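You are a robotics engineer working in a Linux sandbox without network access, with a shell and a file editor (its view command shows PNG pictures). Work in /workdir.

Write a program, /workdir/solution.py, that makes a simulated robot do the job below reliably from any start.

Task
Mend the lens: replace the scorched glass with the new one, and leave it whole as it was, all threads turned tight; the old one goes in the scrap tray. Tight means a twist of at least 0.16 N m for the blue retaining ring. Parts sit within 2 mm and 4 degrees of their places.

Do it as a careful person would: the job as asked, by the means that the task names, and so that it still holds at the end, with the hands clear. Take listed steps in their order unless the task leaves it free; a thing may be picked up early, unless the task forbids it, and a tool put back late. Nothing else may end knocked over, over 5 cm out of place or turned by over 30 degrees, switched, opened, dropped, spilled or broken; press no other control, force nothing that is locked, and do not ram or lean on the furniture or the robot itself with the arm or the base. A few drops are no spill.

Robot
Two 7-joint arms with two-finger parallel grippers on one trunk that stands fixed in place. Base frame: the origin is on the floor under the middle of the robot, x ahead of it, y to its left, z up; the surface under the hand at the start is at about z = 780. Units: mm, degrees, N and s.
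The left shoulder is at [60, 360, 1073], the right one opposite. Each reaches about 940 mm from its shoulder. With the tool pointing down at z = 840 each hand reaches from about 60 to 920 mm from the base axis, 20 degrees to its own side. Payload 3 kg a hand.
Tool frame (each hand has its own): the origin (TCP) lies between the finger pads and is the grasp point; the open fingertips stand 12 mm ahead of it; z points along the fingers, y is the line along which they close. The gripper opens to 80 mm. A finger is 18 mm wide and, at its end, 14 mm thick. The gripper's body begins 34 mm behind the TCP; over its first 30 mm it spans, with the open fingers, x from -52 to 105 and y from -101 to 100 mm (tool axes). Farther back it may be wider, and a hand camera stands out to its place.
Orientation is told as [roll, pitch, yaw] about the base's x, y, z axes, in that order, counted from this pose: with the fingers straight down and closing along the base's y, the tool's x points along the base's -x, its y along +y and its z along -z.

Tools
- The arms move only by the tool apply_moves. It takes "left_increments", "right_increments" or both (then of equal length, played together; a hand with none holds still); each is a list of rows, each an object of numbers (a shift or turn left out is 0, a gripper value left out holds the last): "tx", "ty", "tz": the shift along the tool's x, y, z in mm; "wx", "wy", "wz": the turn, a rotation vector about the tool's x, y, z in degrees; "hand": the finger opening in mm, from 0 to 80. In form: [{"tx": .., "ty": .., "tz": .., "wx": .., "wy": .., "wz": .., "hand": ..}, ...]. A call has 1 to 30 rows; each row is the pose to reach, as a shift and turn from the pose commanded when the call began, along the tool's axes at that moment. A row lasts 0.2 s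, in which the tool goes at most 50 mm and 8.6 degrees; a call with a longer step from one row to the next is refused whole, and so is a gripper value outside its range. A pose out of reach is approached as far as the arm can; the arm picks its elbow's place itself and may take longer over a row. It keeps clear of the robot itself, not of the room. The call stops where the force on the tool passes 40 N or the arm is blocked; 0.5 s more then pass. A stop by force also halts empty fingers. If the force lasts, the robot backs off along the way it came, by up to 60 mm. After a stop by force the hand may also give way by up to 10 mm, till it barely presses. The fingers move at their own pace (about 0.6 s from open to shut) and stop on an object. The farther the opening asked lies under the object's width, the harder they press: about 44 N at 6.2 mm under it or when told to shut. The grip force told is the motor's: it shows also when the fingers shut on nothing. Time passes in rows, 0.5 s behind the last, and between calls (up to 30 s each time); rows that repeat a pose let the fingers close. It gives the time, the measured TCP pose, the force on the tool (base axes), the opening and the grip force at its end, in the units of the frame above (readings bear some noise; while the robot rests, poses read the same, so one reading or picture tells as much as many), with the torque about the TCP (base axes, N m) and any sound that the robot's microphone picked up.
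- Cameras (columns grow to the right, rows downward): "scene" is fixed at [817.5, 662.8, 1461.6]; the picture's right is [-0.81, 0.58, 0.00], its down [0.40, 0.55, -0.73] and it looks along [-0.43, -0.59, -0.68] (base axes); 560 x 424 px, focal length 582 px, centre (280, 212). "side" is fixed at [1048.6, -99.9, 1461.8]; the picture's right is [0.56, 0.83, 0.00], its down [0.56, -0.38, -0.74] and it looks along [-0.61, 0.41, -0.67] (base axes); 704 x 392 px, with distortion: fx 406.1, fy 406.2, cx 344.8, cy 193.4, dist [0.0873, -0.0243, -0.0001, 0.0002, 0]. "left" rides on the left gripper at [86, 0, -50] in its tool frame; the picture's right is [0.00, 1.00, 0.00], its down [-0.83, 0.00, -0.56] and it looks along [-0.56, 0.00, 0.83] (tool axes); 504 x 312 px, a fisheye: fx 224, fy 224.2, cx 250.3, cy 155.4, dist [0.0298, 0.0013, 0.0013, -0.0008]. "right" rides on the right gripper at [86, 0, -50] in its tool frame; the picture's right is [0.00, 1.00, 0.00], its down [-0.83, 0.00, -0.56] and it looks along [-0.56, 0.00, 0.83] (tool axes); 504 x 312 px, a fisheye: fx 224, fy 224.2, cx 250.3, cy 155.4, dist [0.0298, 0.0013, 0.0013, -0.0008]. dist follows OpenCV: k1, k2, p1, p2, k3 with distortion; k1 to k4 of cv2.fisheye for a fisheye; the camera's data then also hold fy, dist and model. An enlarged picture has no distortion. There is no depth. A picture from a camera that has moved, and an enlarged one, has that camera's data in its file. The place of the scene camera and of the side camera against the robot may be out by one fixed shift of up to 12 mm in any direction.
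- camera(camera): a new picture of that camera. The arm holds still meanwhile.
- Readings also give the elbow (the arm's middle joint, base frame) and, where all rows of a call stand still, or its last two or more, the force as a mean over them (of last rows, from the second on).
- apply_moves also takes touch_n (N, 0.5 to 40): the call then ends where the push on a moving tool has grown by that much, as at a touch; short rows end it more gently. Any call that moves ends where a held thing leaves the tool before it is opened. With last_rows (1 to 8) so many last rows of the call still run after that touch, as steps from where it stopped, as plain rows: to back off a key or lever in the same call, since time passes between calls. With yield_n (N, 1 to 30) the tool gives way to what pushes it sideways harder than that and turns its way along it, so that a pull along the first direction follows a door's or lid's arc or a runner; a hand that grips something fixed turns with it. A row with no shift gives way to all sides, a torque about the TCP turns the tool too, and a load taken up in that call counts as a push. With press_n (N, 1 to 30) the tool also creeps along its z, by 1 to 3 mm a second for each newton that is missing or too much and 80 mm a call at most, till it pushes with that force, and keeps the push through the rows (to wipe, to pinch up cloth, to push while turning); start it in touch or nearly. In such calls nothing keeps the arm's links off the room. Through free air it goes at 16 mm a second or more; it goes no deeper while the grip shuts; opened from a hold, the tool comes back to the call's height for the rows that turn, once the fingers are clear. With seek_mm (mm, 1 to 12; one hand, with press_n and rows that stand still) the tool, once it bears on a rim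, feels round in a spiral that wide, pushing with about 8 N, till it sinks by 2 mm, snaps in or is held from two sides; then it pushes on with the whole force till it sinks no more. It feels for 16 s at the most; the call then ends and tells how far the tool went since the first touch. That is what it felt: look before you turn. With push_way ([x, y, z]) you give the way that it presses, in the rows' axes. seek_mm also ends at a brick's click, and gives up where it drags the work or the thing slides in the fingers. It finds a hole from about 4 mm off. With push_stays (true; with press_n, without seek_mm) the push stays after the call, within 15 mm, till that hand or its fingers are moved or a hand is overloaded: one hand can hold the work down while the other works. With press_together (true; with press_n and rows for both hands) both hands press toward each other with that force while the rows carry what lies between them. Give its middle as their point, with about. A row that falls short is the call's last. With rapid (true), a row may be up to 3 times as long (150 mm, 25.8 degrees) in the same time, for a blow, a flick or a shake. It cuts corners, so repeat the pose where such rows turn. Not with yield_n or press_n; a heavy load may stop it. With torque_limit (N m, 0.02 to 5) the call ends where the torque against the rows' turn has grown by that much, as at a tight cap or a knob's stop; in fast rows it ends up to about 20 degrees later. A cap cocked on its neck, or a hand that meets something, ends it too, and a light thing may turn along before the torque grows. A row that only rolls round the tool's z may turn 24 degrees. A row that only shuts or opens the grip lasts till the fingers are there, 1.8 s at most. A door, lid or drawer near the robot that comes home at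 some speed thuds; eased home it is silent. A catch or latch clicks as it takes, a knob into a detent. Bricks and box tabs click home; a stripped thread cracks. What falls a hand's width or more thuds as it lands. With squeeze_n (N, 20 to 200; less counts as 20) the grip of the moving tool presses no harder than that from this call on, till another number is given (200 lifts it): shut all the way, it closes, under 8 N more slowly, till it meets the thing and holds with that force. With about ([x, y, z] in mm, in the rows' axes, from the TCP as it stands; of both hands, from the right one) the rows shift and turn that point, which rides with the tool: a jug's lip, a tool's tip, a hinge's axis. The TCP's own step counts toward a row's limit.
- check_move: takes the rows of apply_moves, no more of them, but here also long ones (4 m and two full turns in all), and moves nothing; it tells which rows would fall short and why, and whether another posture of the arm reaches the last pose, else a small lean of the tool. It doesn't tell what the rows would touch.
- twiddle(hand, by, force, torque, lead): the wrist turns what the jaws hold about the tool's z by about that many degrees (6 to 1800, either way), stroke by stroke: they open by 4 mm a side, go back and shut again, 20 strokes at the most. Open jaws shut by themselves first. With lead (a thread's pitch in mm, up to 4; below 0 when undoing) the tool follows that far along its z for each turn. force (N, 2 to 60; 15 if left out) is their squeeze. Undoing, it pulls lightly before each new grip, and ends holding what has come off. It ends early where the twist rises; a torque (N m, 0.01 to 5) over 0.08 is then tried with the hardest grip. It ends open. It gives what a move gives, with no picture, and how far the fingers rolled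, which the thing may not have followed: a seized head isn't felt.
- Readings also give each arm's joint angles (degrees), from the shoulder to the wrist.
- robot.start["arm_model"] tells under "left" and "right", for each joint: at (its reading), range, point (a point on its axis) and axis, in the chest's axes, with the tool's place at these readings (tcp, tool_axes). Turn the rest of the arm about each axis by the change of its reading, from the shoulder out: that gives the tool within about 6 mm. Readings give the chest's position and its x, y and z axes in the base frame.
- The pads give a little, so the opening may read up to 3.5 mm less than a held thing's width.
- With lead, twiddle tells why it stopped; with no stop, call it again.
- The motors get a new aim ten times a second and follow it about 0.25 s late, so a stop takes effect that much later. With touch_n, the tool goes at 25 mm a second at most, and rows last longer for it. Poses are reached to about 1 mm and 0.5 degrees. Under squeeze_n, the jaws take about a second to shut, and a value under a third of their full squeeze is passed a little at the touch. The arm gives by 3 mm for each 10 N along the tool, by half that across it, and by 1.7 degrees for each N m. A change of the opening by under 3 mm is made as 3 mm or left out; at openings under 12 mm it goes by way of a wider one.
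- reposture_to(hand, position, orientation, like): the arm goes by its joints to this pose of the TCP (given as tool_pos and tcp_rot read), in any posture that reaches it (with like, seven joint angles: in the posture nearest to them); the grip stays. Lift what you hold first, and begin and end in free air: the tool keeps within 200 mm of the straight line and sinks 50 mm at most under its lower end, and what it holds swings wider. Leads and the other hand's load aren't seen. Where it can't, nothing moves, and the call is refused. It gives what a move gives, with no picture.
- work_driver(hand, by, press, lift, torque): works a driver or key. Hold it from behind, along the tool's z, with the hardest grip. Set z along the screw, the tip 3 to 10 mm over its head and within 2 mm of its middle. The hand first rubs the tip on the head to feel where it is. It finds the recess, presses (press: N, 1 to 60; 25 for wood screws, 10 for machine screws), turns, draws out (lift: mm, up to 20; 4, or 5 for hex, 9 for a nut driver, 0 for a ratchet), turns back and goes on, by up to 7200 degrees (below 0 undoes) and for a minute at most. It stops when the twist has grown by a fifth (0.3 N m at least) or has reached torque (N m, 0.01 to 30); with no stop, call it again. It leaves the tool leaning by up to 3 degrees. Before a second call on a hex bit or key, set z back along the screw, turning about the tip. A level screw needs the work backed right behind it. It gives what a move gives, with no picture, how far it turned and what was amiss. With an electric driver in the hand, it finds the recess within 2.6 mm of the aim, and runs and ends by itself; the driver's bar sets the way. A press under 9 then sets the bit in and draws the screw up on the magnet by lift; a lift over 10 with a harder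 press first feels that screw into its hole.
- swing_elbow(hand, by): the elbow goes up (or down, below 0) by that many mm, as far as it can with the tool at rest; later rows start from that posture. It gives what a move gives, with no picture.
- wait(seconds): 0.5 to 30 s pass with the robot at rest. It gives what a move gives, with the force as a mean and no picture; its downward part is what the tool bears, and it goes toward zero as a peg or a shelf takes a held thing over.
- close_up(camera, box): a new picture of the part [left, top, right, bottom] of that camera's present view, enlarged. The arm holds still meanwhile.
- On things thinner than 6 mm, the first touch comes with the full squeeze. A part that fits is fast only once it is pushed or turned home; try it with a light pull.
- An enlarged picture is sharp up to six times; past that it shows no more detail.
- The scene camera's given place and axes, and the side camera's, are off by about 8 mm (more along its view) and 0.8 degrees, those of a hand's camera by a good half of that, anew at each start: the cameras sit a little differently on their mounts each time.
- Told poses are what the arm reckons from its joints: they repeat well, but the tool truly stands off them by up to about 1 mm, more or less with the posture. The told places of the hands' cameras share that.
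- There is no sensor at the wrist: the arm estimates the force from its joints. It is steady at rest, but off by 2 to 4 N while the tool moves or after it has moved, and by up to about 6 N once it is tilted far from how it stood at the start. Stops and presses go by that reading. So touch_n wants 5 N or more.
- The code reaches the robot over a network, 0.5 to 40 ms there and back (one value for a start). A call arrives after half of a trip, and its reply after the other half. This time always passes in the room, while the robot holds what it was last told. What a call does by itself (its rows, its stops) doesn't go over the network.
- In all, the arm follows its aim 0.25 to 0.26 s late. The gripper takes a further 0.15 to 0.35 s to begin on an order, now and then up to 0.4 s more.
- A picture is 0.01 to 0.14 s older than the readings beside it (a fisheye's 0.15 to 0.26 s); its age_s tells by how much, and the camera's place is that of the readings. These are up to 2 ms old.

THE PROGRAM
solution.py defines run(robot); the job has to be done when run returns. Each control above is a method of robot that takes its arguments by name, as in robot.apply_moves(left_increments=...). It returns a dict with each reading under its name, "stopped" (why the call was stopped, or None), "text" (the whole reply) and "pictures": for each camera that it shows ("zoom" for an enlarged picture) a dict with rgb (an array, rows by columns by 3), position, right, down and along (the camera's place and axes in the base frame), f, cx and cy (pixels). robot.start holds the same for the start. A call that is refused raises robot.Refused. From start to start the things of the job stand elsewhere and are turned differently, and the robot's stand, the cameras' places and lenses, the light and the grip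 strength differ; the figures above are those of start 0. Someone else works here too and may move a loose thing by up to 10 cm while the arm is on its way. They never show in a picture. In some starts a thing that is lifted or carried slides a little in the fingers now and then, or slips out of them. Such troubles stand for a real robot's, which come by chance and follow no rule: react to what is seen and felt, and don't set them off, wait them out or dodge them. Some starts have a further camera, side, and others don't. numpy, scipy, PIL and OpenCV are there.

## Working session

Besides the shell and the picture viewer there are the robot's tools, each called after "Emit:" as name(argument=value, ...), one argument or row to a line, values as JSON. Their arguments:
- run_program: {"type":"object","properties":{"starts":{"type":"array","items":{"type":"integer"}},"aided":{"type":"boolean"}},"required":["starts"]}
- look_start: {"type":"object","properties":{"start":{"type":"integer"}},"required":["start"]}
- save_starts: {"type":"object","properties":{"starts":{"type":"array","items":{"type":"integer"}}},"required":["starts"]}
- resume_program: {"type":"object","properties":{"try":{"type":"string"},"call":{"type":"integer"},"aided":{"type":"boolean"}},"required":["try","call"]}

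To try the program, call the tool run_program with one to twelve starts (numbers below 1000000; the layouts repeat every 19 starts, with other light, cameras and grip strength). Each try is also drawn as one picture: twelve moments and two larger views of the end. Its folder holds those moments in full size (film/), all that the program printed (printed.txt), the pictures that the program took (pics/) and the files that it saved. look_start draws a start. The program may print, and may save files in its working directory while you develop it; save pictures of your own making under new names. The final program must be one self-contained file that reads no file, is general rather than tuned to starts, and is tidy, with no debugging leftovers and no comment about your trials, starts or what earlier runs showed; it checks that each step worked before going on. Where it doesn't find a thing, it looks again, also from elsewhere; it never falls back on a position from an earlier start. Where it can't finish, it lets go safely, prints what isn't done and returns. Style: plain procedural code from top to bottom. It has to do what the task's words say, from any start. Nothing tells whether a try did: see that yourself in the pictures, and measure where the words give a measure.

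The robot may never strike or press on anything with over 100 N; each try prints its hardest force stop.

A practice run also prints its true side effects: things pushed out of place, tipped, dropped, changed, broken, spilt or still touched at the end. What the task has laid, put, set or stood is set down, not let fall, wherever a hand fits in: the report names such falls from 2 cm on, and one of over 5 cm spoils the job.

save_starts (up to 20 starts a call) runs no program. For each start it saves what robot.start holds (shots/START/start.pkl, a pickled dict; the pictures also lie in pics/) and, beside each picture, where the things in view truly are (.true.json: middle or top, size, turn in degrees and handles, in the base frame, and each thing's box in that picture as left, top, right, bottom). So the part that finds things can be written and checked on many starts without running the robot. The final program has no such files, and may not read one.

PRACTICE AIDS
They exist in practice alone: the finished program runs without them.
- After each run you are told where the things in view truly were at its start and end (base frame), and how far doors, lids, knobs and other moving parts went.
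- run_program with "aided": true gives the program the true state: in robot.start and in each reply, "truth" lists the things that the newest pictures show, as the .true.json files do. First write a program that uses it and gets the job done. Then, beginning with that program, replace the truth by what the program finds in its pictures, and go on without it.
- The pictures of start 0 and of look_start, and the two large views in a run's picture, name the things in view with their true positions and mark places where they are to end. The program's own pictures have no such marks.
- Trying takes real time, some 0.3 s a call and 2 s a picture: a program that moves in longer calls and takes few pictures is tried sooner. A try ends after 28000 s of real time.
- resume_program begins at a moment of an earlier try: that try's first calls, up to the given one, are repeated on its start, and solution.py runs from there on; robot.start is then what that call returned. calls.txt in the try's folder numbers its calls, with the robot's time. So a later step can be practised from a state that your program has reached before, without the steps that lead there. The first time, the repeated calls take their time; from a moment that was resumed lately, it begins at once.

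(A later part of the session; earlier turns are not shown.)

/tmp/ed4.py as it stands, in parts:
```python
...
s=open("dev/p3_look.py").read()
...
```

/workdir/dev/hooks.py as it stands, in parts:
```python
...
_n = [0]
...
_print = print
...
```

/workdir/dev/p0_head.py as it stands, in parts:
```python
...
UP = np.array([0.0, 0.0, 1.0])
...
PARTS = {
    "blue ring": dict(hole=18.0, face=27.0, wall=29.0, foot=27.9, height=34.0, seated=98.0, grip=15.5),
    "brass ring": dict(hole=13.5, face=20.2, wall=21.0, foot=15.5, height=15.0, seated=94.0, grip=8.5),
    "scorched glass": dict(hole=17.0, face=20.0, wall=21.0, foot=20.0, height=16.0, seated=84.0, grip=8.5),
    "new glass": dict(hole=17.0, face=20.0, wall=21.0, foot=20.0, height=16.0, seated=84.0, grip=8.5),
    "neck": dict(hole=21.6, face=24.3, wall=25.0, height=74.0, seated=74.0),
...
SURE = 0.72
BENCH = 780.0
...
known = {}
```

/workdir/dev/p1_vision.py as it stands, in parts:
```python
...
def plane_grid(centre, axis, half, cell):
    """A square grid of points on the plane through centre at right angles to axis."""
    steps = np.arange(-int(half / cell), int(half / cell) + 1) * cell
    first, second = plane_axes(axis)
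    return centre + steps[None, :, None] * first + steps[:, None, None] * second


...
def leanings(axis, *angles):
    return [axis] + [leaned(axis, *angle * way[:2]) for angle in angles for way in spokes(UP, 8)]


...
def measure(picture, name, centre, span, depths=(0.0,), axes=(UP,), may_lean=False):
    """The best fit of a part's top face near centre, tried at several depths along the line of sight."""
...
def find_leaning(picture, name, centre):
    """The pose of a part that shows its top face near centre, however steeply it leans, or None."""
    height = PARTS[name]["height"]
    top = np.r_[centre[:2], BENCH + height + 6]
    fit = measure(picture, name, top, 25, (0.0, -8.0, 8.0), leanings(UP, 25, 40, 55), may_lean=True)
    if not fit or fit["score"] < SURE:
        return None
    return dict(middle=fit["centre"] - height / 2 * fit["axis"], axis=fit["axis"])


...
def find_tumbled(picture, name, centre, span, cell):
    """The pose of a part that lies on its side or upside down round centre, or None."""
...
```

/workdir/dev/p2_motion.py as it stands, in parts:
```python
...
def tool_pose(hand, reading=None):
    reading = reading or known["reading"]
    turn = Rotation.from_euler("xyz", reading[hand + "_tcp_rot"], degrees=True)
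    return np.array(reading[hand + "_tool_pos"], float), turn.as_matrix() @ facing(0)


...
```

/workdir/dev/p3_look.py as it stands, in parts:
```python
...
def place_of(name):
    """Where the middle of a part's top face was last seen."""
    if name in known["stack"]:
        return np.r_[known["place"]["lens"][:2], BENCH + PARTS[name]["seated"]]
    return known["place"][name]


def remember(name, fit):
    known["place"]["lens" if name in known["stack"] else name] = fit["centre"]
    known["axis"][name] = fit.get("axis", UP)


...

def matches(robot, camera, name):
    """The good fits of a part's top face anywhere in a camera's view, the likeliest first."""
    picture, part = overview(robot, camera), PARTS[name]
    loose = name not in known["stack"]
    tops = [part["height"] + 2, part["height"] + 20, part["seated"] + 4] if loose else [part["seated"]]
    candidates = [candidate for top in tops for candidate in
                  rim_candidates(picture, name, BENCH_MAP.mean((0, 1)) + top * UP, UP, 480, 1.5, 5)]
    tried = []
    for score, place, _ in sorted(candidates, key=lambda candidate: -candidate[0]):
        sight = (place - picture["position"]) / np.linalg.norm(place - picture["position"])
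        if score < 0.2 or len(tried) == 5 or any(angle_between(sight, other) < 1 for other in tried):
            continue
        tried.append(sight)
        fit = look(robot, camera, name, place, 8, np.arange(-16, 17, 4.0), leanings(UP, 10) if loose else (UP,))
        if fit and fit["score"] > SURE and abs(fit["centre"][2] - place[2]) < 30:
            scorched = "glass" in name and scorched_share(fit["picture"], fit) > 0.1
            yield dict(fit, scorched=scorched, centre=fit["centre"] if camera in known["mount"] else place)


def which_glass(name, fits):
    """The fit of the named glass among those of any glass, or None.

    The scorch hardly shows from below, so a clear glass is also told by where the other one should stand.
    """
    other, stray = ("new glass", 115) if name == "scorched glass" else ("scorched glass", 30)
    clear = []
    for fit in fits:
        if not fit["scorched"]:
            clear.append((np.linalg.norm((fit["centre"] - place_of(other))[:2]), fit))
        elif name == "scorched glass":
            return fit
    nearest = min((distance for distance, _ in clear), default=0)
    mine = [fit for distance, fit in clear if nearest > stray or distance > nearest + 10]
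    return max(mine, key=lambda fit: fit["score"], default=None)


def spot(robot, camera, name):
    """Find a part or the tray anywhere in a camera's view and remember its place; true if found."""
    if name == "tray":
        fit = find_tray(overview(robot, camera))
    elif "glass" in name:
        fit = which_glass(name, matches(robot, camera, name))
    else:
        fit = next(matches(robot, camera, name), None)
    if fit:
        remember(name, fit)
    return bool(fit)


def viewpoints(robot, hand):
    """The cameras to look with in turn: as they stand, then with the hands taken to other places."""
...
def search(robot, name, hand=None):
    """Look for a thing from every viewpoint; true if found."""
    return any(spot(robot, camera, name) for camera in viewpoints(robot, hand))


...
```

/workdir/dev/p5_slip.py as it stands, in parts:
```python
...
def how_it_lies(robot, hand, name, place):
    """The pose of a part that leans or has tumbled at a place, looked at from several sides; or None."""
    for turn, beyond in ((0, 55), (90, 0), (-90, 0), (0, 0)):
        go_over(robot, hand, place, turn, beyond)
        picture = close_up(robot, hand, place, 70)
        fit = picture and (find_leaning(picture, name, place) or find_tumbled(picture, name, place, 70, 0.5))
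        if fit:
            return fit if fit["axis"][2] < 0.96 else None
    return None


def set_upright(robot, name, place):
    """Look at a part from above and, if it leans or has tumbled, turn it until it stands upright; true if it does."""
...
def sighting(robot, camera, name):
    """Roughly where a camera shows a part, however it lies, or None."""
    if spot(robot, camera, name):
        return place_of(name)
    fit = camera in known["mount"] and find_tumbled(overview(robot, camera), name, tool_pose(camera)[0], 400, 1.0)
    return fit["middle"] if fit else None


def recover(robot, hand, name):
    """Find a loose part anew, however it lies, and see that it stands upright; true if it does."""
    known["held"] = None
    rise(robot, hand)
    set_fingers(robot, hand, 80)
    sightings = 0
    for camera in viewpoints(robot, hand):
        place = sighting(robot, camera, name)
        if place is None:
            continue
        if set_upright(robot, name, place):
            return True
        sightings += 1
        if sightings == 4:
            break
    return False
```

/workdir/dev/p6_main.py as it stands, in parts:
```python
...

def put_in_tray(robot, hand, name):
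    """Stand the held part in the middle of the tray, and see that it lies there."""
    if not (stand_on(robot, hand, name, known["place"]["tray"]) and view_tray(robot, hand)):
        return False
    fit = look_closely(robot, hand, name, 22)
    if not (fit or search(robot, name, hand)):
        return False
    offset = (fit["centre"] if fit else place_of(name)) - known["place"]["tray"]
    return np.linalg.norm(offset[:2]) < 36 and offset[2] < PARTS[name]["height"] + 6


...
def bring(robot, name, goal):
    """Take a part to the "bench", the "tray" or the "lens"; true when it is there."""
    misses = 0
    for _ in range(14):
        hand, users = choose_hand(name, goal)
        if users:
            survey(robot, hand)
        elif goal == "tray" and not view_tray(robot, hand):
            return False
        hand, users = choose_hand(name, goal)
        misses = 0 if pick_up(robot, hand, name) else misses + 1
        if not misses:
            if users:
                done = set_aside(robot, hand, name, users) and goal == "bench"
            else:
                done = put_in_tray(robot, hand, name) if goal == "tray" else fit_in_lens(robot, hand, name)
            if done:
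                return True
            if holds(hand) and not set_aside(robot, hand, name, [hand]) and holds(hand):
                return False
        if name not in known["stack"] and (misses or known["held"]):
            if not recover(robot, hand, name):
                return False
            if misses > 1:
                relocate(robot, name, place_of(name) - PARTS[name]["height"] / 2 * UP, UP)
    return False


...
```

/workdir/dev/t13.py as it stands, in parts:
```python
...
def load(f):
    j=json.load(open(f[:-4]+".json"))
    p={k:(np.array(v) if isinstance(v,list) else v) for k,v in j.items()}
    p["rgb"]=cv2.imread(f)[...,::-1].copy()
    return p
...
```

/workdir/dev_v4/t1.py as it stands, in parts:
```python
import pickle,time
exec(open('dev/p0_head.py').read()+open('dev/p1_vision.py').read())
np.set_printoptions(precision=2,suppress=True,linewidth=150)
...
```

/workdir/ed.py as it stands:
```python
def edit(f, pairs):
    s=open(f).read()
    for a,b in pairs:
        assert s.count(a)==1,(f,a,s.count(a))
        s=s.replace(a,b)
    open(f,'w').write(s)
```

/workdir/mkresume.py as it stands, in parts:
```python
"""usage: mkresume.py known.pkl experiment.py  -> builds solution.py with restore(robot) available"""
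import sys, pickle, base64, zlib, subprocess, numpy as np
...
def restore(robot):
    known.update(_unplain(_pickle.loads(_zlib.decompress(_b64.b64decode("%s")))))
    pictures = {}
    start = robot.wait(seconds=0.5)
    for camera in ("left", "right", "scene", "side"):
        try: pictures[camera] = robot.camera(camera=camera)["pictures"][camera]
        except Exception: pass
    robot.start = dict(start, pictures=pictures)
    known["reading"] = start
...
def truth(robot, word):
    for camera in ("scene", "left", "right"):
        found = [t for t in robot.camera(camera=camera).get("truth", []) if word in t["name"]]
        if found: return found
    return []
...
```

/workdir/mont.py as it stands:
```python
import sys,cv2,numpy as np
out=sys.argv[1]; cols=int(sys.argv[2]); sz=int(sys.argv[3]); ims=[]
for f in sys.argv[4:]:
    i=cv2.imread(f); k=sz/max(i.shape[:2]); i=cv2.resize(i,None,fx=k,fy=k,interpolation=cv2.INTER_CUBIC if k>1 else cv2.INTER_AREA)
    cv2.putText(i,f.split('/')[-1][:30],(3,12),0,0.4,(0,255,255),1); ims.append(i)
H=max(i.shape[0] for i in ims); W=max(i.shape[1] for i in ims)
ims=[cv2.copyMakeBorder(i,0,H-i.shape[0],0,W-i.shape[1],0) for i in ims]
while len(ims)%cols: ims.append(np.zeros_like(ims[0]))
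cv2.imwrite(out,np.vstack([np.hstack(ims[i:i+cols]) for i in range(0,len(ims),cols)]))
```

View /tmp/m1.png

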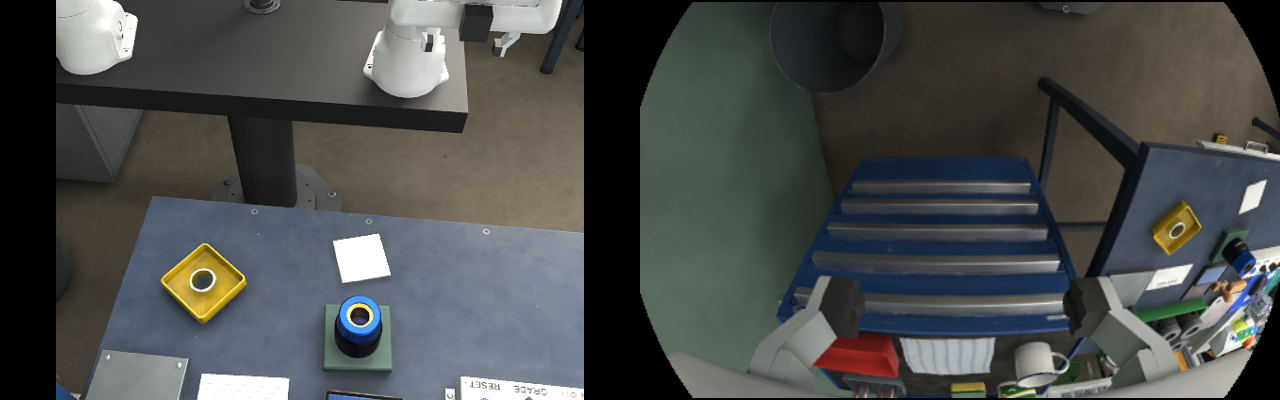

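```bash
cd /workdir; grep -v '\. apply' runs/034_start209/log.txt | awk '$1>=147 && $1<=283' | grep 'STAGED\|< bring\|< pick_up\|< put_in_tray\|measure .* glass fit.*s0\.9' | cut -c1-110 | awk 'NR<=3 || /bring|pick_up|put_in|STAGED/ || (++n%4==0)' | head -16
```

```text
147     STAGED scorched glass [([673.0, 193.0, 788.0], 180)]
147   < put_in_tray left scorched glass False 
152    < measure scorched glass fit([673.2  192.59 796.21] tilt [ 0.09 -0.07] s0.97) 0.4s
172    < measure scorched glass fit([586.88 269.65 799.9 ] tilt [ 0.13 -0.1 ] s0.98) 0.4s
198     < measure scorched glass fit([673.16 192.23 796.5 ] tilt [ 0.22 -0.02] s0.99) 0.4s
219    < measure scorched glass fit([586.08 268.98 800.86] tilt [ 0.11 -0.1 ] s0.91) 0.5s
246   < pick_up left scorched glass True 
249     < measure scorched glass fit([630.98  44.46 880.32] tilt [-0.06 -0.2 ] s0.97) 0.7s
256   < put_in_tray left scorched glass True 
256  < bring scorched glass tray True 
272     < measure new glass fit([587.83 268.9  801.15] tilt [0.07 0.01] s0.93) 0.2s
277   < pick_up left new glass True 
283     STAGED new glass []
```

Emit:
run_program(
  starts=[203,207,208,202,204,206],
  aided=true,
)

```text
start 203: the program ran to its end; ended at 925 s after 531 calls; force stops 0; side effects: none; picture: runs/035_start203/film.png
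truly, at the start (base frame, mm): lens barrel middle [646.0, -27.0, 817.0], turned -98.0 degrees; new glass middle [717.0, 87.0, 793.0], turned -152.0 degrees; brass pressure ring middle [646.0, -27.0, 866.0], turned -98.0 degrees; blue retaining ring middle [646.0, -27.0, 861.0], turned -98.0 degrees; scorched glass middle [646.0, -27.0, 856.0], turned -98.0 degrees; lens scrap top [660.0, -170.0, 784.0], turned -90.0 degrees; scrap tray middle [660.0, -170.0, 792.0], turned -90.0 degrees; white optics pad middle [734.0, 120.0, 782.0], turned -91.0 degrees; blue reset button middle [888.0, 319.0, 826.0], slid to -0.0 (shut 0.0, open 2.0); enamel mug middle [1010.0, -370.0, 910.0], turned 110.0 degrees
truly, at the end (base frame, mm): lens barrel middle [646.0, -28.0, 817.0], turned -98.0 degrees; new glass middle [646.0, -28.0, 856.0], turned -58.0 degrees; brass pressure ring middle [647.0, -28.0, 866.0], turned 63.0 degrees; blue retaining ring middle [646.0, -28.0, 861.0], turned -138.0 degrees; scorched glass middle [661.0, -170.0, 792.0], turned -65.0 degrees; lens scrap top [660.0, -170.0, 784.0], turned -90.0 degrees
truly, parts that move: blue reset button slides from 0 (shut) to 2 (open) mm: -0 at the start, -0 to -0 on the way, -0 at the end; gauge needle turns from 0 (shut) to 342 (open) degrees: -0 at the start, -0 to -0 on the way, -0 at the end; keyboard drawer slides from 0 (shut) to 240 (open) mm: 0 at the start, 0 to 0 on the way, 0 at the end; gauge plunger slides from 0 (shut) to 10 (open) mm: -0 at the start, -0 to -0 on the way, -0 at the end; grade dial turns from -45 (shut) to 45 (open) degrees: -45 at the start, -45 to -45 on the way, -45 at the end; extractor switch turns from -40 (shut) to 40 (open) degrees: 40 at the start, 40 to 40 on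 the way, 40 at the end; bench scale tare button slides from 0 (shut) to 2 (open) mm: -0 at the start, -0 to -0 on the way, -0 at the end
staged 129 brass ring [([668.0, 143.0, 787.0], 180)]
staged 197 brass ring []
staged 266 brass ring [([634.0, 246.0, 787.0], 0)]
staged 298 brass ring []
The blue ring is tightened to 0.32 N m.
The lens is mended, and the scorched glass is in the scrap tray.

start 207: the program ran to its end; ended at 1140 s after 681 calls; force stops 0; side effects: none; picture: runs/035_start207/film.png
truly, at the start (base frame, mm): lens barrel middle [732.0, 27.0, 817.0], turned -82.0 degrees; new glass middle [594.0, -44.0, 788.0], turned -52.0 degrees; brass pressure ring middle [732.0, 27.0, 866.0], turned -82.0 degrees; blue retaining ring middle [732.0, 27.0, 861.0], turned -82.0 degrees; scorched glass middle [732.0, 27.0, 856.0], turned -82.0 degrees; lens scrap top [610.0, -220.0, 784.0], turned -90.0 degrees; blue reset button middle [838.0, 269.0, 826.0], slid to -0.0 (shut 0.0, open 2.0); grade dial middle [835.0, 328.0, 834.0], turned to -45.0 degrees (shut -45.0, open 45.0); scrap tray middle [610.0, -220.0, 792.0], turned -90.0 degrees; white optics pad middle [615.0, 65.0, 782.0], turned -90.0 degrees; extractor switch middle [835.0, 392.0, 834.0], turned to 40.0 degrees (shut -40.0, open 40.0); rubber stamp middle [930.0, 209.0, 819.0], turned -90.0 degrees; ink pad middle [900.0, 110.0, 788.0], turned -90.0 degrees; small cleaning brush middle [940.0, 300.0, 797.0], turned -90.0 degrees; keyboard drawer middle [658.0, 230.0, 650.0], slid to 0.0 (shut 0.0, open 240.0)
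truly, at the end (base frame, mm): lens barrel middle [731.0, 26.0, 817.0], turned -83.0 degrees; new glass middle [732.0, 26.0, 856.0], turned -138.0 degrees; brass pressure ring middle [732.0, 26.0, 866.0], turned 127.0 degrees; blue retaining ring middle [731.0, 26.0, 861.0], turned -131.0 degrees; scorched glass middle [610.0, -221.0, 792.0], turned -94.0 degrees; lens scrap top [610.0, -220.0, 784.0], turned -90.0 degrees; scrap tray middle [610.0, -220.0, 792.0], turned -90.0 degrees
truly, parts that move: blue reset button slides from 0 (shut) to 2 (open) mm: -0 at the start, -0 to -0 on the way, -0 at the end; grade dial turns from -45 (shut) to 45 (open) degrees: -45 at the start, -45 to -45 on the way, -45 at the end; extractor switch turns from -40 (shut) to 40 (open) degrees: 40 at the start, 40 to 40 on the way, 40 at the end; keyboard drawer slides from 0 (shut) to 240 (open) mm: 0 at the start, 0 to 0 on the way, 0 at the end; bench scale tare button slides from 0 (shut) to 2 (open) mm: -0 at the start, -0 to -0 on the way, -0 at the end; gauge plunger slides from 0 (shut) to 10 (open) mm: -0 at the start, -0 to -0 on the way, -0 at the end; gauge needle turns from 0 (shut) to 342 (open) degrees: -0 at the start, -0 to -0 on the way, -0 at the end
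staged 134 brass ring []
staged 220 brass ring [([625.0, 124.0, 787.0], 0)]
staged 278 brass ring [([620.0, -81.0, 787.0], 180)]
The blue ring is tightened to 0.39 N m.
The lens is mended, and the scorched glass is in the scrap tray.

start 208: the program ran to its end; ended at 726 s after 437 calls; force stops 0; side effects: none; picture: runs/035_start208/film.png
truly, at the start (base frame, mm): lens barrel middle [635.0, 111.0, 817.0], turned -90.0 degrees; new glass middle [464.0, 143.0, 791.0], turned 45.0 degrees; brass pressure ring middle [635.0, 111.0, 866.0], turned -90.0 degrees; blue retaining ring middle [635.0, 111.0, 861.0], turned -90.0 degrees; scorched glass middle [635.0, 111.0, 856.0], turned -90.0 degrees; lens scrap top [510.0, -120.0, 784.0], turned -90.0 degrees; scrap tray middle [510.0, -120.0, 792.0], turned -90.0 degrees; white optics pad middle [512.0, 191.0, 782.0], turned -96.0 degrees; blue reset button middle [738.0, 369.0, 826.0], slid to -0.0 (shut 0.0, open 2.0); grade dial middle [735.0, 428.0, 834.0], turned to -45.0 degrees (shut -45.0, open 45.0); extractor switch middle [735.0, 492.0, 834.0], turned to 40.0 degrees (shut -40.0, open 40.0); ink pad middle [800.0, 210.0, 788.0], turned -90.0 degrees; rubber stamp middle [830.0, 309.0, 819.0], turned -90.0 degrees; keyboard drawer middle [558.0, 330.0, 650.0], slid to 0.0 (shut 0.0, open 240.0); small cleaning brush middle [840.0, 400.0, 797.0], turned -90.0 degrees; enamel mug middle [860.0, -320.0, 910.0], turned 110.0 degrees
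truly, at the end (base frame, mm): lens barrel middle [635.0, 111.0, 817.0], turned -90.0 degrees; new glass middle [634.0, 111.0, 856.0], turned -130.0 degrees; brass pressure ring middle [634.0, 111.0, 866.0], turned -45.0 degrees; blue retaining ring middle [635.0, 111.0, 861.0], turned 148.0 degrees; scorched glass middle [508.0, -122.0, 792.0], turned -51.0 degrees; lens scrap top [510.0, -120.0, 784.0], turned -90.0 degrees; white optics pad middle [511.0, 191.0, 782.0], turned -96.0 degrees; grade dial middle [735.0, 428.0, 834.0], turned to -45.0 degrees (shut -45.0, open 45.0); scrap tray middle [510.0, -120.0, 792.0], turned -90.0 degrees; blue reset button middle [738.0, 369.0, 826.0], slid to -0.0 (shut 0.0, open 2.0); extractor switch middle [735.0, 492.0, 834.0], turned to 40.0 degrees (shut -40.0, open 40.0)
truly, parts that move: blue reset button slides from 0 (shut) to 2 (open) mm: -0 at the start, -0 to -0 on the way, -0 at the end; grade dial turns from -45 (shut) to 45 (open) degrees: -45 at the start, -45 to -45 on the way, -45 at the end; extractor switch turns from -40 (shut) to 40 (open) degrees: 40 at the start, 40 to 40 on the way, 40 at the end; keyboard drawer slides from 0 (shut) to 240 (open) mm: 0 at the start, 0 to 0 on the way, 0 at the end; gauge plunger slides from 0 (shut) to 10 (open) mm: -0 at the start, -0 to -0 on the way, -0 at the end; bench scale tare button slides from 0 (shut) to 2 (open) mm: -0 at the start, -0 to -0 on the way, -0 at the end; gauge needle turns from 0 (shut) to 342 (open) degrees: -0 at the start, -0 to -0 on the way, -0 at the end
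staged 147 scorched glass []
staged 214 new glass [([554.0, 73.0, 788.0], 0)]
staged 303 brass ring [([655.0, 203.0, 787.0], 0)]
The blue ring is tightened to 0.29 N m.
The lens is mended, and the scorched glass is in the scrap tray.

start 202: the program ran to its end; ended at 664 s after 379 calls; force stops 0; side effects: none; picture: runs/035_start202/film.png
truly, at the start (base frame, mm): lens barrel middle [674.0, 33.0, 817.0], turned -128.0 degrees; new glass middle [679.0, 266.0, 788.0], turned 163.0 degrees; brass pressure ring middle [674.0, 33.0, 866.0], turned -128.0 degrees; blue retaining ring middle [674.0, 33.0, 861.0], turned -128.0 degrees; scorched glass middle [674.0, 33.0, 856.0], turned -128.0 degrees; lens scrap top [610.0, -120.0, 784.0], turned -90.0 degrees; white optics pad middle [615.0, 165.0, 782.0], turned -90.0 degrees; scrap tray middle [610.0, -120.0, 792.0], turned -90.0 degrees; blue reset button middle [838.0, 369.0, 826.0], slid to -0.0 (shut 0.0, open 2.0); grade dial middle [835.0, 428.0, 834.0], turned to -45.0 degrees (shut -45.0, open 45.0); extractor switch middle [835.0, 492.0, 834.0], turned to 40.0 degrees (shut -40.0, open 40.0); ink pad middle [900.0, 210.0, 788.0], turned -90.0 degrees; keyboard drawer middle [658.0, 330.0, 650.0], slid to 0.0 (shut 0.0, open 240.0)
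truly, at the end (base frame, mm): lens barrel middle [674.0, 33.0, 817.0], turned -128.0 degrees; new glass middle [674.0, 33.0, 856.0], turned -103.0 degrees; brass pressure ring middle [675.0, 32.0, 866.0], turned -77.0 degrees; blue retaining ring middle [674.0, 33.0, 861.0], turned -59.0 degrees; scorched glass middle [611.0, -123.0, 792.0], turned -132.0 degrees; lens scrap top [610.0, -120.0, 784.0], turned -90.0 degrees; white optics pad middle [601.0, 167.0, 782.0], turned -98.0 degrees
truly, parts that move: blue reset button slides from 0 (shut) to 2 (open) mm: -0 at the start, -0 to -0 on the way, -0 at the end; grade dial turns from -45 (shut) to 45 (open) degrees: -45 at the start, -45 to -45 on the way, -45 at the end; extractor switch turns from -40 (shut) to 40 (open) degrees: 40 at the start, 40 to 40 on the way, 40 at the end; keyboard drawer slides from 0 (shut) to 240 (open) mm: 0 at the start, 0 to 0 on the way, 0 at the end; gauge plunger slides from 0 (shut) to 10 (open) mm: -0 at the start, -0 to -0 on the way, -0 at the end; gauge needle turns from 0 (shut) to 342 (open) degrees: -0 at the start, -0 to -0 on the way, -0 at the end; bench scale tare button slides from 0 (shut) to 2 (open) mm: -0 at the start, -0 to -0 on the way, -0 at the end
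staged 182 new glass [([728.0, 129.0, 788.0], 0)]
staged 244 brass ring [([658.0, 89.0, 809.0], 0)]
staged 296 blue ring [([713.0, 142.0, 797.0], 0)]
The blue ring is tightened to 0.85 N m.
The lens is mended, and the scorched glass is in the scrap tray.

start 204: the program ran to its end; ended at 626 s after 435 calls; force stops 0; side effects: none; picture: runs/035_start204/film.png
truly, at the start (base frame, mm): lens barrel middle [713.0, 20.0, 817.0], turned -54.0 degrees; new glass middle [808.0, 182.0, 788.0], turned 150.0 degrees; brass pressure ring middle [713.0, 20.0, 866.0], turned -54.0 degrees; blue retaining ring middle [713.0, 20.0, 861.0], turned -54.0 degrees; scorched glass middle [713.0, 20.0, 856.0], turned -54.0 degrees; lens scrap top [660.0, -120.0, 784.0], turned -90.0 degrees; scrap tray middle [660.0, -120.0, 792.0], turned -90.0 degrees; white optics pad middle [665.0, 165.0, 782.0], turned -90.0 degrees
truly, at the end (base frame, mm): lens barrel middle [713.0, 20.0, 817.0], turned -54.0 degrees; new glass middle [808.0, 182.0, 788.0], turned 150.0 degrees; brass pressure ring middle [729.0, 343.0, 787.0], turned -55.0 degrees; blue retaining ring middle [756.0, 252.0, 797.0], turned -69.0 degrees; scorched glass middle [678.0, -89.0, 802.0], turned -48.0 degrees; lens scrap top [660.0, -120.0, 784.0], turned -90.0 degrees
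truly, parts that move: gauge needle turns from 0 (shut) to 342 (open) degrees: -0 at the start, -0 to -0 on the way, -0 at the end; blue reset button slides from 0 (shut) to 2 (open) mm: -0 at the start, -0 to -0 on the way, -0 at the end; keyboard drawer slides from 0 (shut) to 240 (open) mm: 0 at the start, 0 to 0 on the way, 0 at the end; grade dial turns from -45 (shut) to 45 (open) degrees: -45 at the start, -45 to -45 on the way, -45 at the end; gauge plunger slides from 0 (shut) to 10 (open) mm: -0 at the start, -0 to -0 on the way, -0 at the end; extractor switch turns from -40 (shut) to 40 (open) degrees: 40 at the start, 40 to 40 on the way, 40 at the end; bench scale tare button slides from 0 (shut) to 2 (open) mm: -0 at the start, -0 to -0 on the way, -0 at the end
staged 131 brass ring []
staged 216 scorched glass [([678.0, -89.0, 802.0], 35)]
Not done: put the scorched glass in the scrap tray; set the new glass in the barrel; put the brass pressure ring back; screw the blue retaining ring tight

start 206: the program ran to its end; ended at 852 s after 539 calls; force stops 0; side effects: none; picture: runs/035_start206/film.png
truly, at the start (base frame, mm): lens barrel middle [734.0, -53.0, 817.0], turned -100.0 degrees; new glass middle [704.0, 91.0, 788.0], turned 42.0 degrees; brass pressure ring middle [734.0, -53.0, 866.0], turned -100.0 degrees; blue retaining ring middle [734.0, -53.0, 861.0], turned -100.0 degrees; scorched glass middle [734.0, -53.0, 856.0], turned -100.0 degrees; lens scrap top [610.0, -170.0, 784.0], turned -90.0 degrees; white optics pad middle [615.0, 115.0, 782.0], turned -90.0 degrees; scrap tray middle [610.0, -170.0, 792.0], turned -90.0 degrees; blue reset button middle [838.0, 319.0, 826.0], slid to -0.0 (shut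 0.0, open 2.0); grade dial middle [835.0, 378.0, 834.0], turned to -45.0 degrees (shut -45.0, open 45.0)
truly, at the end (base frame, mm): lens barrel middle [734.0, -53.0, 817.0], turned -100.0 degrees; new glass middle [734.0, -52.0, 856.0], turned 136.0 degrees; brass pressure ring middle [734.0, -52.0, 866.0], turned -123.0 degrees; blue retaining ring middle [734.0, -53.0, 861.0], turned -140.0 degrees; scorched glass middle [610.0, -172.0, 792.0], turned -100.0 degrees; lens scrap top [610.0, -170.0, 784.0], turned -90.0 degrees; scrap tray middle [610.0, -170.0, 792.0], turned -90.0 degrees
truly, parts that move: blue reset button slides from 0 (shut) to 2 (open) mm: -0 at the start, -0 to -0 on the way, -0 at the end; grade dial turns from -45 (shut) to 45 (open) degrees: -45 at the start, -45 to -45 on the way, -45 at the end; keyboard drawer slides from 0 (shut) to 240 (open) mm: 0 at the start, 0 to 0 on the way, 0 at the end; gauge plunger slides from 0 (shut) to 10 (open) mm: -0 at the start, -0 to -0 on the way, -0 at the end; extractor switch turns from -40 (shut) to 40 (open) degrees: 40 at the start, 40 to 40 on the way, 40 at the end; bench scale tare button slides from 0 (shut) to 2 (open) mm: -0 at the start, -0 to -0 on the way, -0 at the end; gauge needle turns from 0 (shut) to 342 (open) degrees: -0 at the start, -0 to -0 on the way, -0 at the end
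staged 181 new glass [([705.0, 115.0, 788.0], 180)]
staged 224 new glass [([719.0, 13.0, 801.0], 50)]
staged 307 new glass [([749.0, 86.0, 788.0], 0)]
staged 396 brass ring [([754.0, -164.0, 787.0], 0)]
The blue ring is tightened to 0.37 N m.
The lens is mended, and the scorched glass is in the scrap tray.
```

```bash
cd /workdir; grep -v '\. apply' runs/035_start204/log.txt | awk '$1>=216' | grep 'tumbled\|leaning\|set_upright\|relocate\|descend\|recover\|s0\.[5-9]' | cut -c1-120 | grep -v 'tumbled scorched glass None\|\[80[0-9]\.' | head -24; python3 - <<'EOF'
import pickle, cv2, glob, numpy as np
n=0
for f in sorted(glob.glob("runs/035_start204/[mt]_*.pkl")):
    if int(f[-7:-4])<216: continue
    a,_=pickle.load(open(f,"rb"))
    if np.hypot(a[2][0]-678,a[2][1]+89)<30 and a[0]["rgb"].shape[1]!=504 and n<4:
        cv2.imwrite("/tmp/u%d_%s.png"%(n,f[-9:-4]),a[0]["rgb"][...,::-1]); n+=1
a,_=pickle.load(open(sorted(glob.glob("runs/035_start204/t_2[12]*.pkl"))[0],"rb")); cv2.imwrite("/tmp/u9.png",a[0]["rgb"][...,::-1])
EOF
python3 mont.py /tmp/m1.png 3 330 /tmp/u[0-9]*.png
```

```text
216   > recover right scorched glass
226    < measure scorched glass fit([819.29 181.35 791.38] tilt [-0.75 -0.01] s0.91) 0.5s
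240    < measure scorched glass fit([810.51 182.76 796.19] tilt [-0.26 -0.06] s0.87) 0.5s
245    < find_tumbled scorched glass tumbled([721.41 334.9  801.  ] axis [0.73 0.68 0.  ] miss 1.06) 2.6s
245    > set_upright scorched glass
249     < measure scorched glass fit([810.04 181.9  796.01] tilt [-0.31 -0.01] s0.98) 0.5s
252     < measure scorched glass fit([832.77 494.08 868.04] tilt [-0.06 -0.2 ] s0.50) 0.9s
255     < find_leaning scorched glass None 0.9s
259     < find_leaning scorched glass None 0.8s
264     < find_leaning scorched glass None 0.8s
268     < find_leaning scorched glass None 0.9s
268    < set_upright scorched glass False 
274    < measure scorched glass fit([668.26  -7.08 902.24] tilt [-0.04 -1.28] s0.52) 0.9s
280    < measure scorched glass fit([819.3  181.34 791.4 ] tilt [-0.75 -0.  ] s0.91) 0.5s
299    < find_tumbled scorched glass tumbled([724.93 332.55 801.  ] axis [-0.43 -0.9  -0.  ] miss 0.83) 3.3s
299    > set_upright scorched glass
303     < measure scorched glass fit([810.12 181.43 795.87] tilt [-0.29 -0.03] s0.98) 0.5s
305     < measure scorched glass fit([833.96 493.18 867.74] tilt [-0.08 -0.18] s0.51) 0.9s
309     < find_leaning scorched glass None 0.9s
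313     < find_leaning scorched glass None 0.9s
318     < find_leaning scorched glass None 0.9s
322     < find_leaning scorched glass None 0.9s
322    < set_upright scorched glass False 
334    < measure scorched glass fit([819.28 181.36 791.37] tilt [-0.74 -0.01] s0.91) 0.5s
```

View /tmp/m1.png

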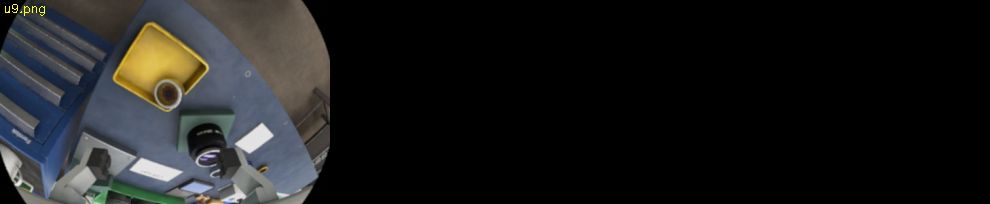

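```bash
cd /workdir; cat > /tmp/ed6.py <<'EOF'
from ed import edit
edit("dev/p1_vision.py", [
('''    """The pose of a part that shows its top face near centre, however steeply it leans, or None."""
    height = PARTS[name]["height"]
    top = np.r_[centre[:2], BENCH + height + 6]
    fit = measure(picture, name, top, 25, (0.0, -8.0, 8.0), leanings(UP, 25, 40, 55), may_lean=True)
    if not fit or fit["score"] < SURE:
        return None
    return dict(middle=fit["centre"] - height / 2 * fit["axis"], axis=fit["axis"])
''', '''    """The pose of the part nearest to centre that shows its top face, however steeply it leans, or None."""
    height = PARTS[name]["height"]
    tiles = plane_grid(np.r_[centre[:2], BENCH + height + 6], UP, 45, 45).reshape(-1, 3)
    for tile in sorted(tiles, key=lambda tile: np.linalg.norm(tile - centre)):
        fit = measure(picture, name, tile, 25, (0.0, -8.0, 8.0), leanings(UP, 25, 40, 55), may_lean=True)
        if fit and fit["score"] > SURE:
            return dict(middle=fit["centre"] - height / 2 * fit["axis"], axis=fit["axis"])
    return None
'''),
])
edit("dev/p3_look.py", [
('''def matches(robot, camera, name):
    """The good fits of a part's top face anywhere in a camera's view, the likeliest first."""
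''', '''def matches(robot, camera, name, *first):
    """The good fits of a part's top face in a camera's view: at the places given first, then at the likeliest."""
'''),
('''    tried = []
    for score, place, _ in sorted(candidates,''', '''    candidates += [(np.inf, place, UP) for place in first]
    tried = []
    for score, place, _ in sorted(candidates,'''),
('''len(tried) == 5 or''', '''len(tried) == 5 + len(first) or'''),
('''def which_glass(name, fits):
    """The fit of the named glass among those of any glass, or None.
''', '''def match_glass(robot, camera, name):
    """The fit of the named glass in a camera's view, or None.
'''),
('''    for fit in fits:
        if not fit["scorched"]:''', '''    for fit in matches(robot, camera, name, place_of(other)):
        if not fit["scorched"]:'''),
('''which_glass(name, matches(robot, camera, name))''', '''match_glass(robot, camera, name)'''),
])
edit("dev/p5_slip.py", [
('''        fit = picture and (find_leaning(picture, name, place) or find_tumbled(picture, name, place, 70, 0.5))
        if fit:
            return fit if fit["axis"][2] < 0.96 else None
    return None
''', '''        fit = picture and find_leaning(picture, name, place)
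        if picture and not (fit and fit["axis"][2] < 0.96):
            fit = find_tumbled(picture, name, place, 70, 0.5)
        if fit:
            return fit
    return None
'''),
('''    sightings = 0
    for camera in viewpoints(robot, hand):
        place = sighting(robot, camera, name)
        if place is None:
            continue
        if set_upright(robot, name, place):
            return True
        sightings += 1
        if sightings == 4:
            break
    return False
''', '''    below = np.r_[tool_pose(hand)[0][:2], BENCH + PARTS[name]["height"]]
    tries = 0
    for camera in viewpoints(robot, hand):
        place = sighting(robot, camera, name)
        if place is None and tries > 0:
            continue
        if set_upright(robot, name, below if place is None else place):
            return True
        tries += 1
        if tries == 5:
            break
    return False
'''),
('''    """Find a loose part anew, however it lies, and see that it stands upright; true if it does."""''',
 '''    """Find a loose part anew, first under the hand, and see that it stands upright; true if it does."""'''),
])
edit("dev/p6_main.py", [
('''def put_in_tray(robot, hand, name):''', '''def in_tray(name):
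    offset = place_of(name) - known["place"]["tray"]
    return np.linalg.norm(offset[:2]) < 40 and offset[2] < PARTS[name]["height"] + 6


def put_in_tray(robot, hand, name):'''),
('''    if not (fit or search(robot, name, hand)):
        return False
    offset = (fit["centre"] if fit else place_of(name)) - known["place"]["tray"]
    return np.linalg.norm(offset[:2]) < 36 and offset[2] < PARTS[name]["height"] + 6
''', '''    if fit:
        remember(name, fit)
    return bool(fit or search(robot, name, hand)) and in_tray(name)
'''),
('''            if not recover(robot, hand, name):
                return False
''', '''            if not recover(robot, hand, name):
                return goal == "tray" and in_tray(name)
'''),
])
edit("mkresume.py", [('''    pictures = {}
''', '''    known.setdefault("axis", {}); known.setdefault("stopped_yaws", [])
    pictures = {}
''')])
EOF
PYTHONPATH=. python3 /tmp/ed6.py; awk 'length>120{print FILENAME": "FNR": "length}' dev/p*.py
cat > /tmp/mk.sh <<'EOF'
#!/bin/bash
# run known hand name goal word
cat > /tmp/e_case.py <<EOT
def experiment(robot):
    ok = recover(robot, "$3", "$4")
    _print("recover", ok, _n[0], place_of("$4"), [(t["centre"], t.get("tilt")) for t in truth(robot, "$6")], "in tray", in_tray("$4"))
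    if ok: _print("bring", bring(robot, "$4", "$5"), _n[0], [(t["centre"], t.get("tilt")) for t in truth(robot, "$6")])
EOT
cd /workdir; python3 mkresume.py runs/$1/known_$2.pkl /tmp/e_case.py && echo built
EOF
chmod +x /tmp/mk.sh; /tmp/mk.sh 035_start204 216 right "scorched glass" tray scorc
```

```text
built
```

Emit:
resume_program(
  try="035_start204",
  call=216,
  aided=true,
)

```text
start 204: the program ran to its end; ended at 678 s after 203 calls; force stops 0; side effects: lens scrap tipped; lens glass old on the floor; lens scrap was pushed out of place; lens scrap was dropped, not set down; picture: runs/036_start204/film.png
truly, at the start (base frame, mm): lens barrel middle [713.0, 20.0, 817.0], turned -54.0 degrees; new glass middle [808.0, 182.0, 788.0], turned 150.0 degrees; brass pressure ring middle [713.0, 20.0, 866.0], turned -54.0 degrees; blue retaining ring middle [713.0, 20.0, 861.0], turned -54.0 degrees; scorched glass middle [713.0, 20.0, 856.0], turned -54.0 degrees; lens scrap top [660.0, -120.0, 784.0], turned -90.0 degrees; scrap tray middle [660.0, -120.0, 792.0], turned -90.0 degrees; white optics pad middle [665.0, 165.0, 782.0], turned -90.0 degrees
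truly, at the end (base frame, mm): lens barrel middle [713.0, 20.0, 817.0], turned -54.0 degrees; new glass middle [808.0, 182.0, 788.0], turned 150.0 degrees; brass pressure ring middle [729.0, 343.0, 787.0], turned -55.0 degrees; blue retaining ring middle [756.0, 252.0, 797.0], turned -69.0 degrees; scorched glass middle [763.0, -167.0, 8.0], turned 67.0 degrees; lens scrap top [374.0, -261.0, 50.0], turned 7.0 degrees; white optics pad middle [665.0, 163.0, 782.0], turned -91.0 degrees; white lot card middle [905.0, 40.0, 781.0], turned -87.0 degrees
truly, parts that move: gauge needle turns from 0 (shut) to 342 (open) degrees: -0 at the start, -0 to -0 on the way, -0 at the end; blue reset button slides from 0 (shut) to 2 (open) mm: -0 at the start, -0 to -0 on the way, -0 at the end; keyboard drawer slides from 0 (shut) to 240 (open) mm: 0 at the start, 0 to 0 on the way, 0 at the end; grade dial turns from -45 (shut) to 45 (open) degrees: -45 at the start, -45 to -45 on the way, -45 at the end; extractor switch turns from -40 (shut) to 40 (open) degrees: 40 at the start, 40 to 40 on the way, 40 at the end; gauge plunger slides from 0 (shut) to 10 (open) mm: -0 at the start, -0 to -0 on the way, -0 at the end
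recover True 88 [ 761.58 -146.49  799.38] [([761.0, -146.0, 792.0], 0)] in tray False
bring False 202 [([763.0, -167.0, 8.0], 180)]
```

```bash
cd /workdir; grep -v 'can_reach\|choose_hand\|s0\.[0-6]\|None' runs/036_start204/log.txt | grep -v '\. apply' | cut -c1-118 | sed -n 3,40p; grep '\. apply' runs/036_start204/log.txt | grep 'gap 4[0-9]\.[0-9] [1-9][0-9]' | cut -c1-140 | sed -n '1,2p;9,10p'; python3 -c "
import cv2
i=cv2.imread('runs/036_start204/film.png'); cv2.imwrite('/tmp/m1.png', i[:600])"
```

```text
 14   < spot right scorched glass False 5.7s
 15   > set_upright scorched glass
 21    < measure scorched glass fit([809.31 182.69 796.08] tilt [-0.07 -0.1 ] s0.81) 0.8s
 21    < scorched_share  0.00 0.0s
 24    < spot right scorched glass False 5.1s
 26    < measure scorched glass fit([678.94 -94.3  808.41] tilt [  0.06 -33.04] s0.90) 0.6s
 26    < find_leaning scorched glass {'middle': array([678.94, -89.69, 801.87]), 'axis': array([ 0.  , -0.58,  0.82])}
 26    > relocate scorched glass
 27     > descend right scorched glass
 32     < descend right scorched glass True 
 33     < free_spot scorched glass (55.73, [ 778. -128.  780.]) 0.0s
 36    < relocate scorched glass True 
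 42    < measure scorched glass fit([809.16 182.62 795.82] tilt [-0.11 -0.08] s0.89) 0.5s
 42    < scorched_share  0.00 0.0s
 45    < spot right scorched glass False 5.7s
 47    < measure scorched glass fit([677.73 -95.43 808.06] tilt [ -0.33 -31.32] s0.93) 0.7s
 47    < find_leaning scorched glass {'middle': array([677.78, -91.05, 801.36]), 'axis': array([-0.01, -0.55,  0.84])}
 47    > relocate scorched glass
 48     > descend right scorched glass
 53     < descend right scorched glass True 
 54     < free_spot scorched glass (49.22, [ 766. -132.  780.]) 0.0s
 57    < relocate scorched glass True 
 63    < measure scorched glass fit([809.29 182.66 795.64] tilt [-0.08 -0.07] s0.88) 0.6s
 63    < scorched_share  0.00 0.0s
 66    < spot right scorched glass False 5.8s
 68    < measure scorched glass fit([673.58 -95.5  807.47] tilt [ -2.15 -30.73] s0.93) 0.7s
 68    < find_leaning scorched glass {'middle': array([673.88, -91.22, 800.72]), 'axis': array([-0.04, -0.54,  0.84])}
 68    > relocate scorched glass
 69     > descend right scorched glass
 74     < descend right scorched glass True 
 75     < free_spot scorched glass (48.25, [ 762. -132.  780.]) 0.0s
 75     > descend right scorched glass
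 80     < descend right scorched glass True 
 83    < relocate scorched glass True 
 88    < measure scorched glass fit([ 761.58 -146.49  799.38] tilt [-0.23  0.16] s0.99) 0.6s
 88    < scorched_share  0.93 0.0s
 88    < spot right scorched glass True 1.8s
 88   < set_upright scorched glass True 
 33     . apply r  t411 [679.6, -89.9, 807.3] [-0.5, 0.0, 90.1] F [-0.6, -0.1, 1.1] Mz 0.18 gap 44.5 26.4  
 54     . apply r  t447 [677.9, -91.4, 807.0] [14.6, 0.1, 89.3] F [-1.1, -1.5, 0.1] Mz 0.12 gap 46.4 26.4  
105    . apply r  t530 [761.3, -146.0, 823.7] [0.0, 0.0, 12.1] F [-0.8, -0.6, -3.3] Mz 0.14 gap 43.3 26.3  
106     . apply r  t531 [761.5, -146.3, 885.5] [0.0, 0.0, 12.0] F [-0.8, -0.2, -2.7] Mz 0.15 gap 43.3 25.6  
```

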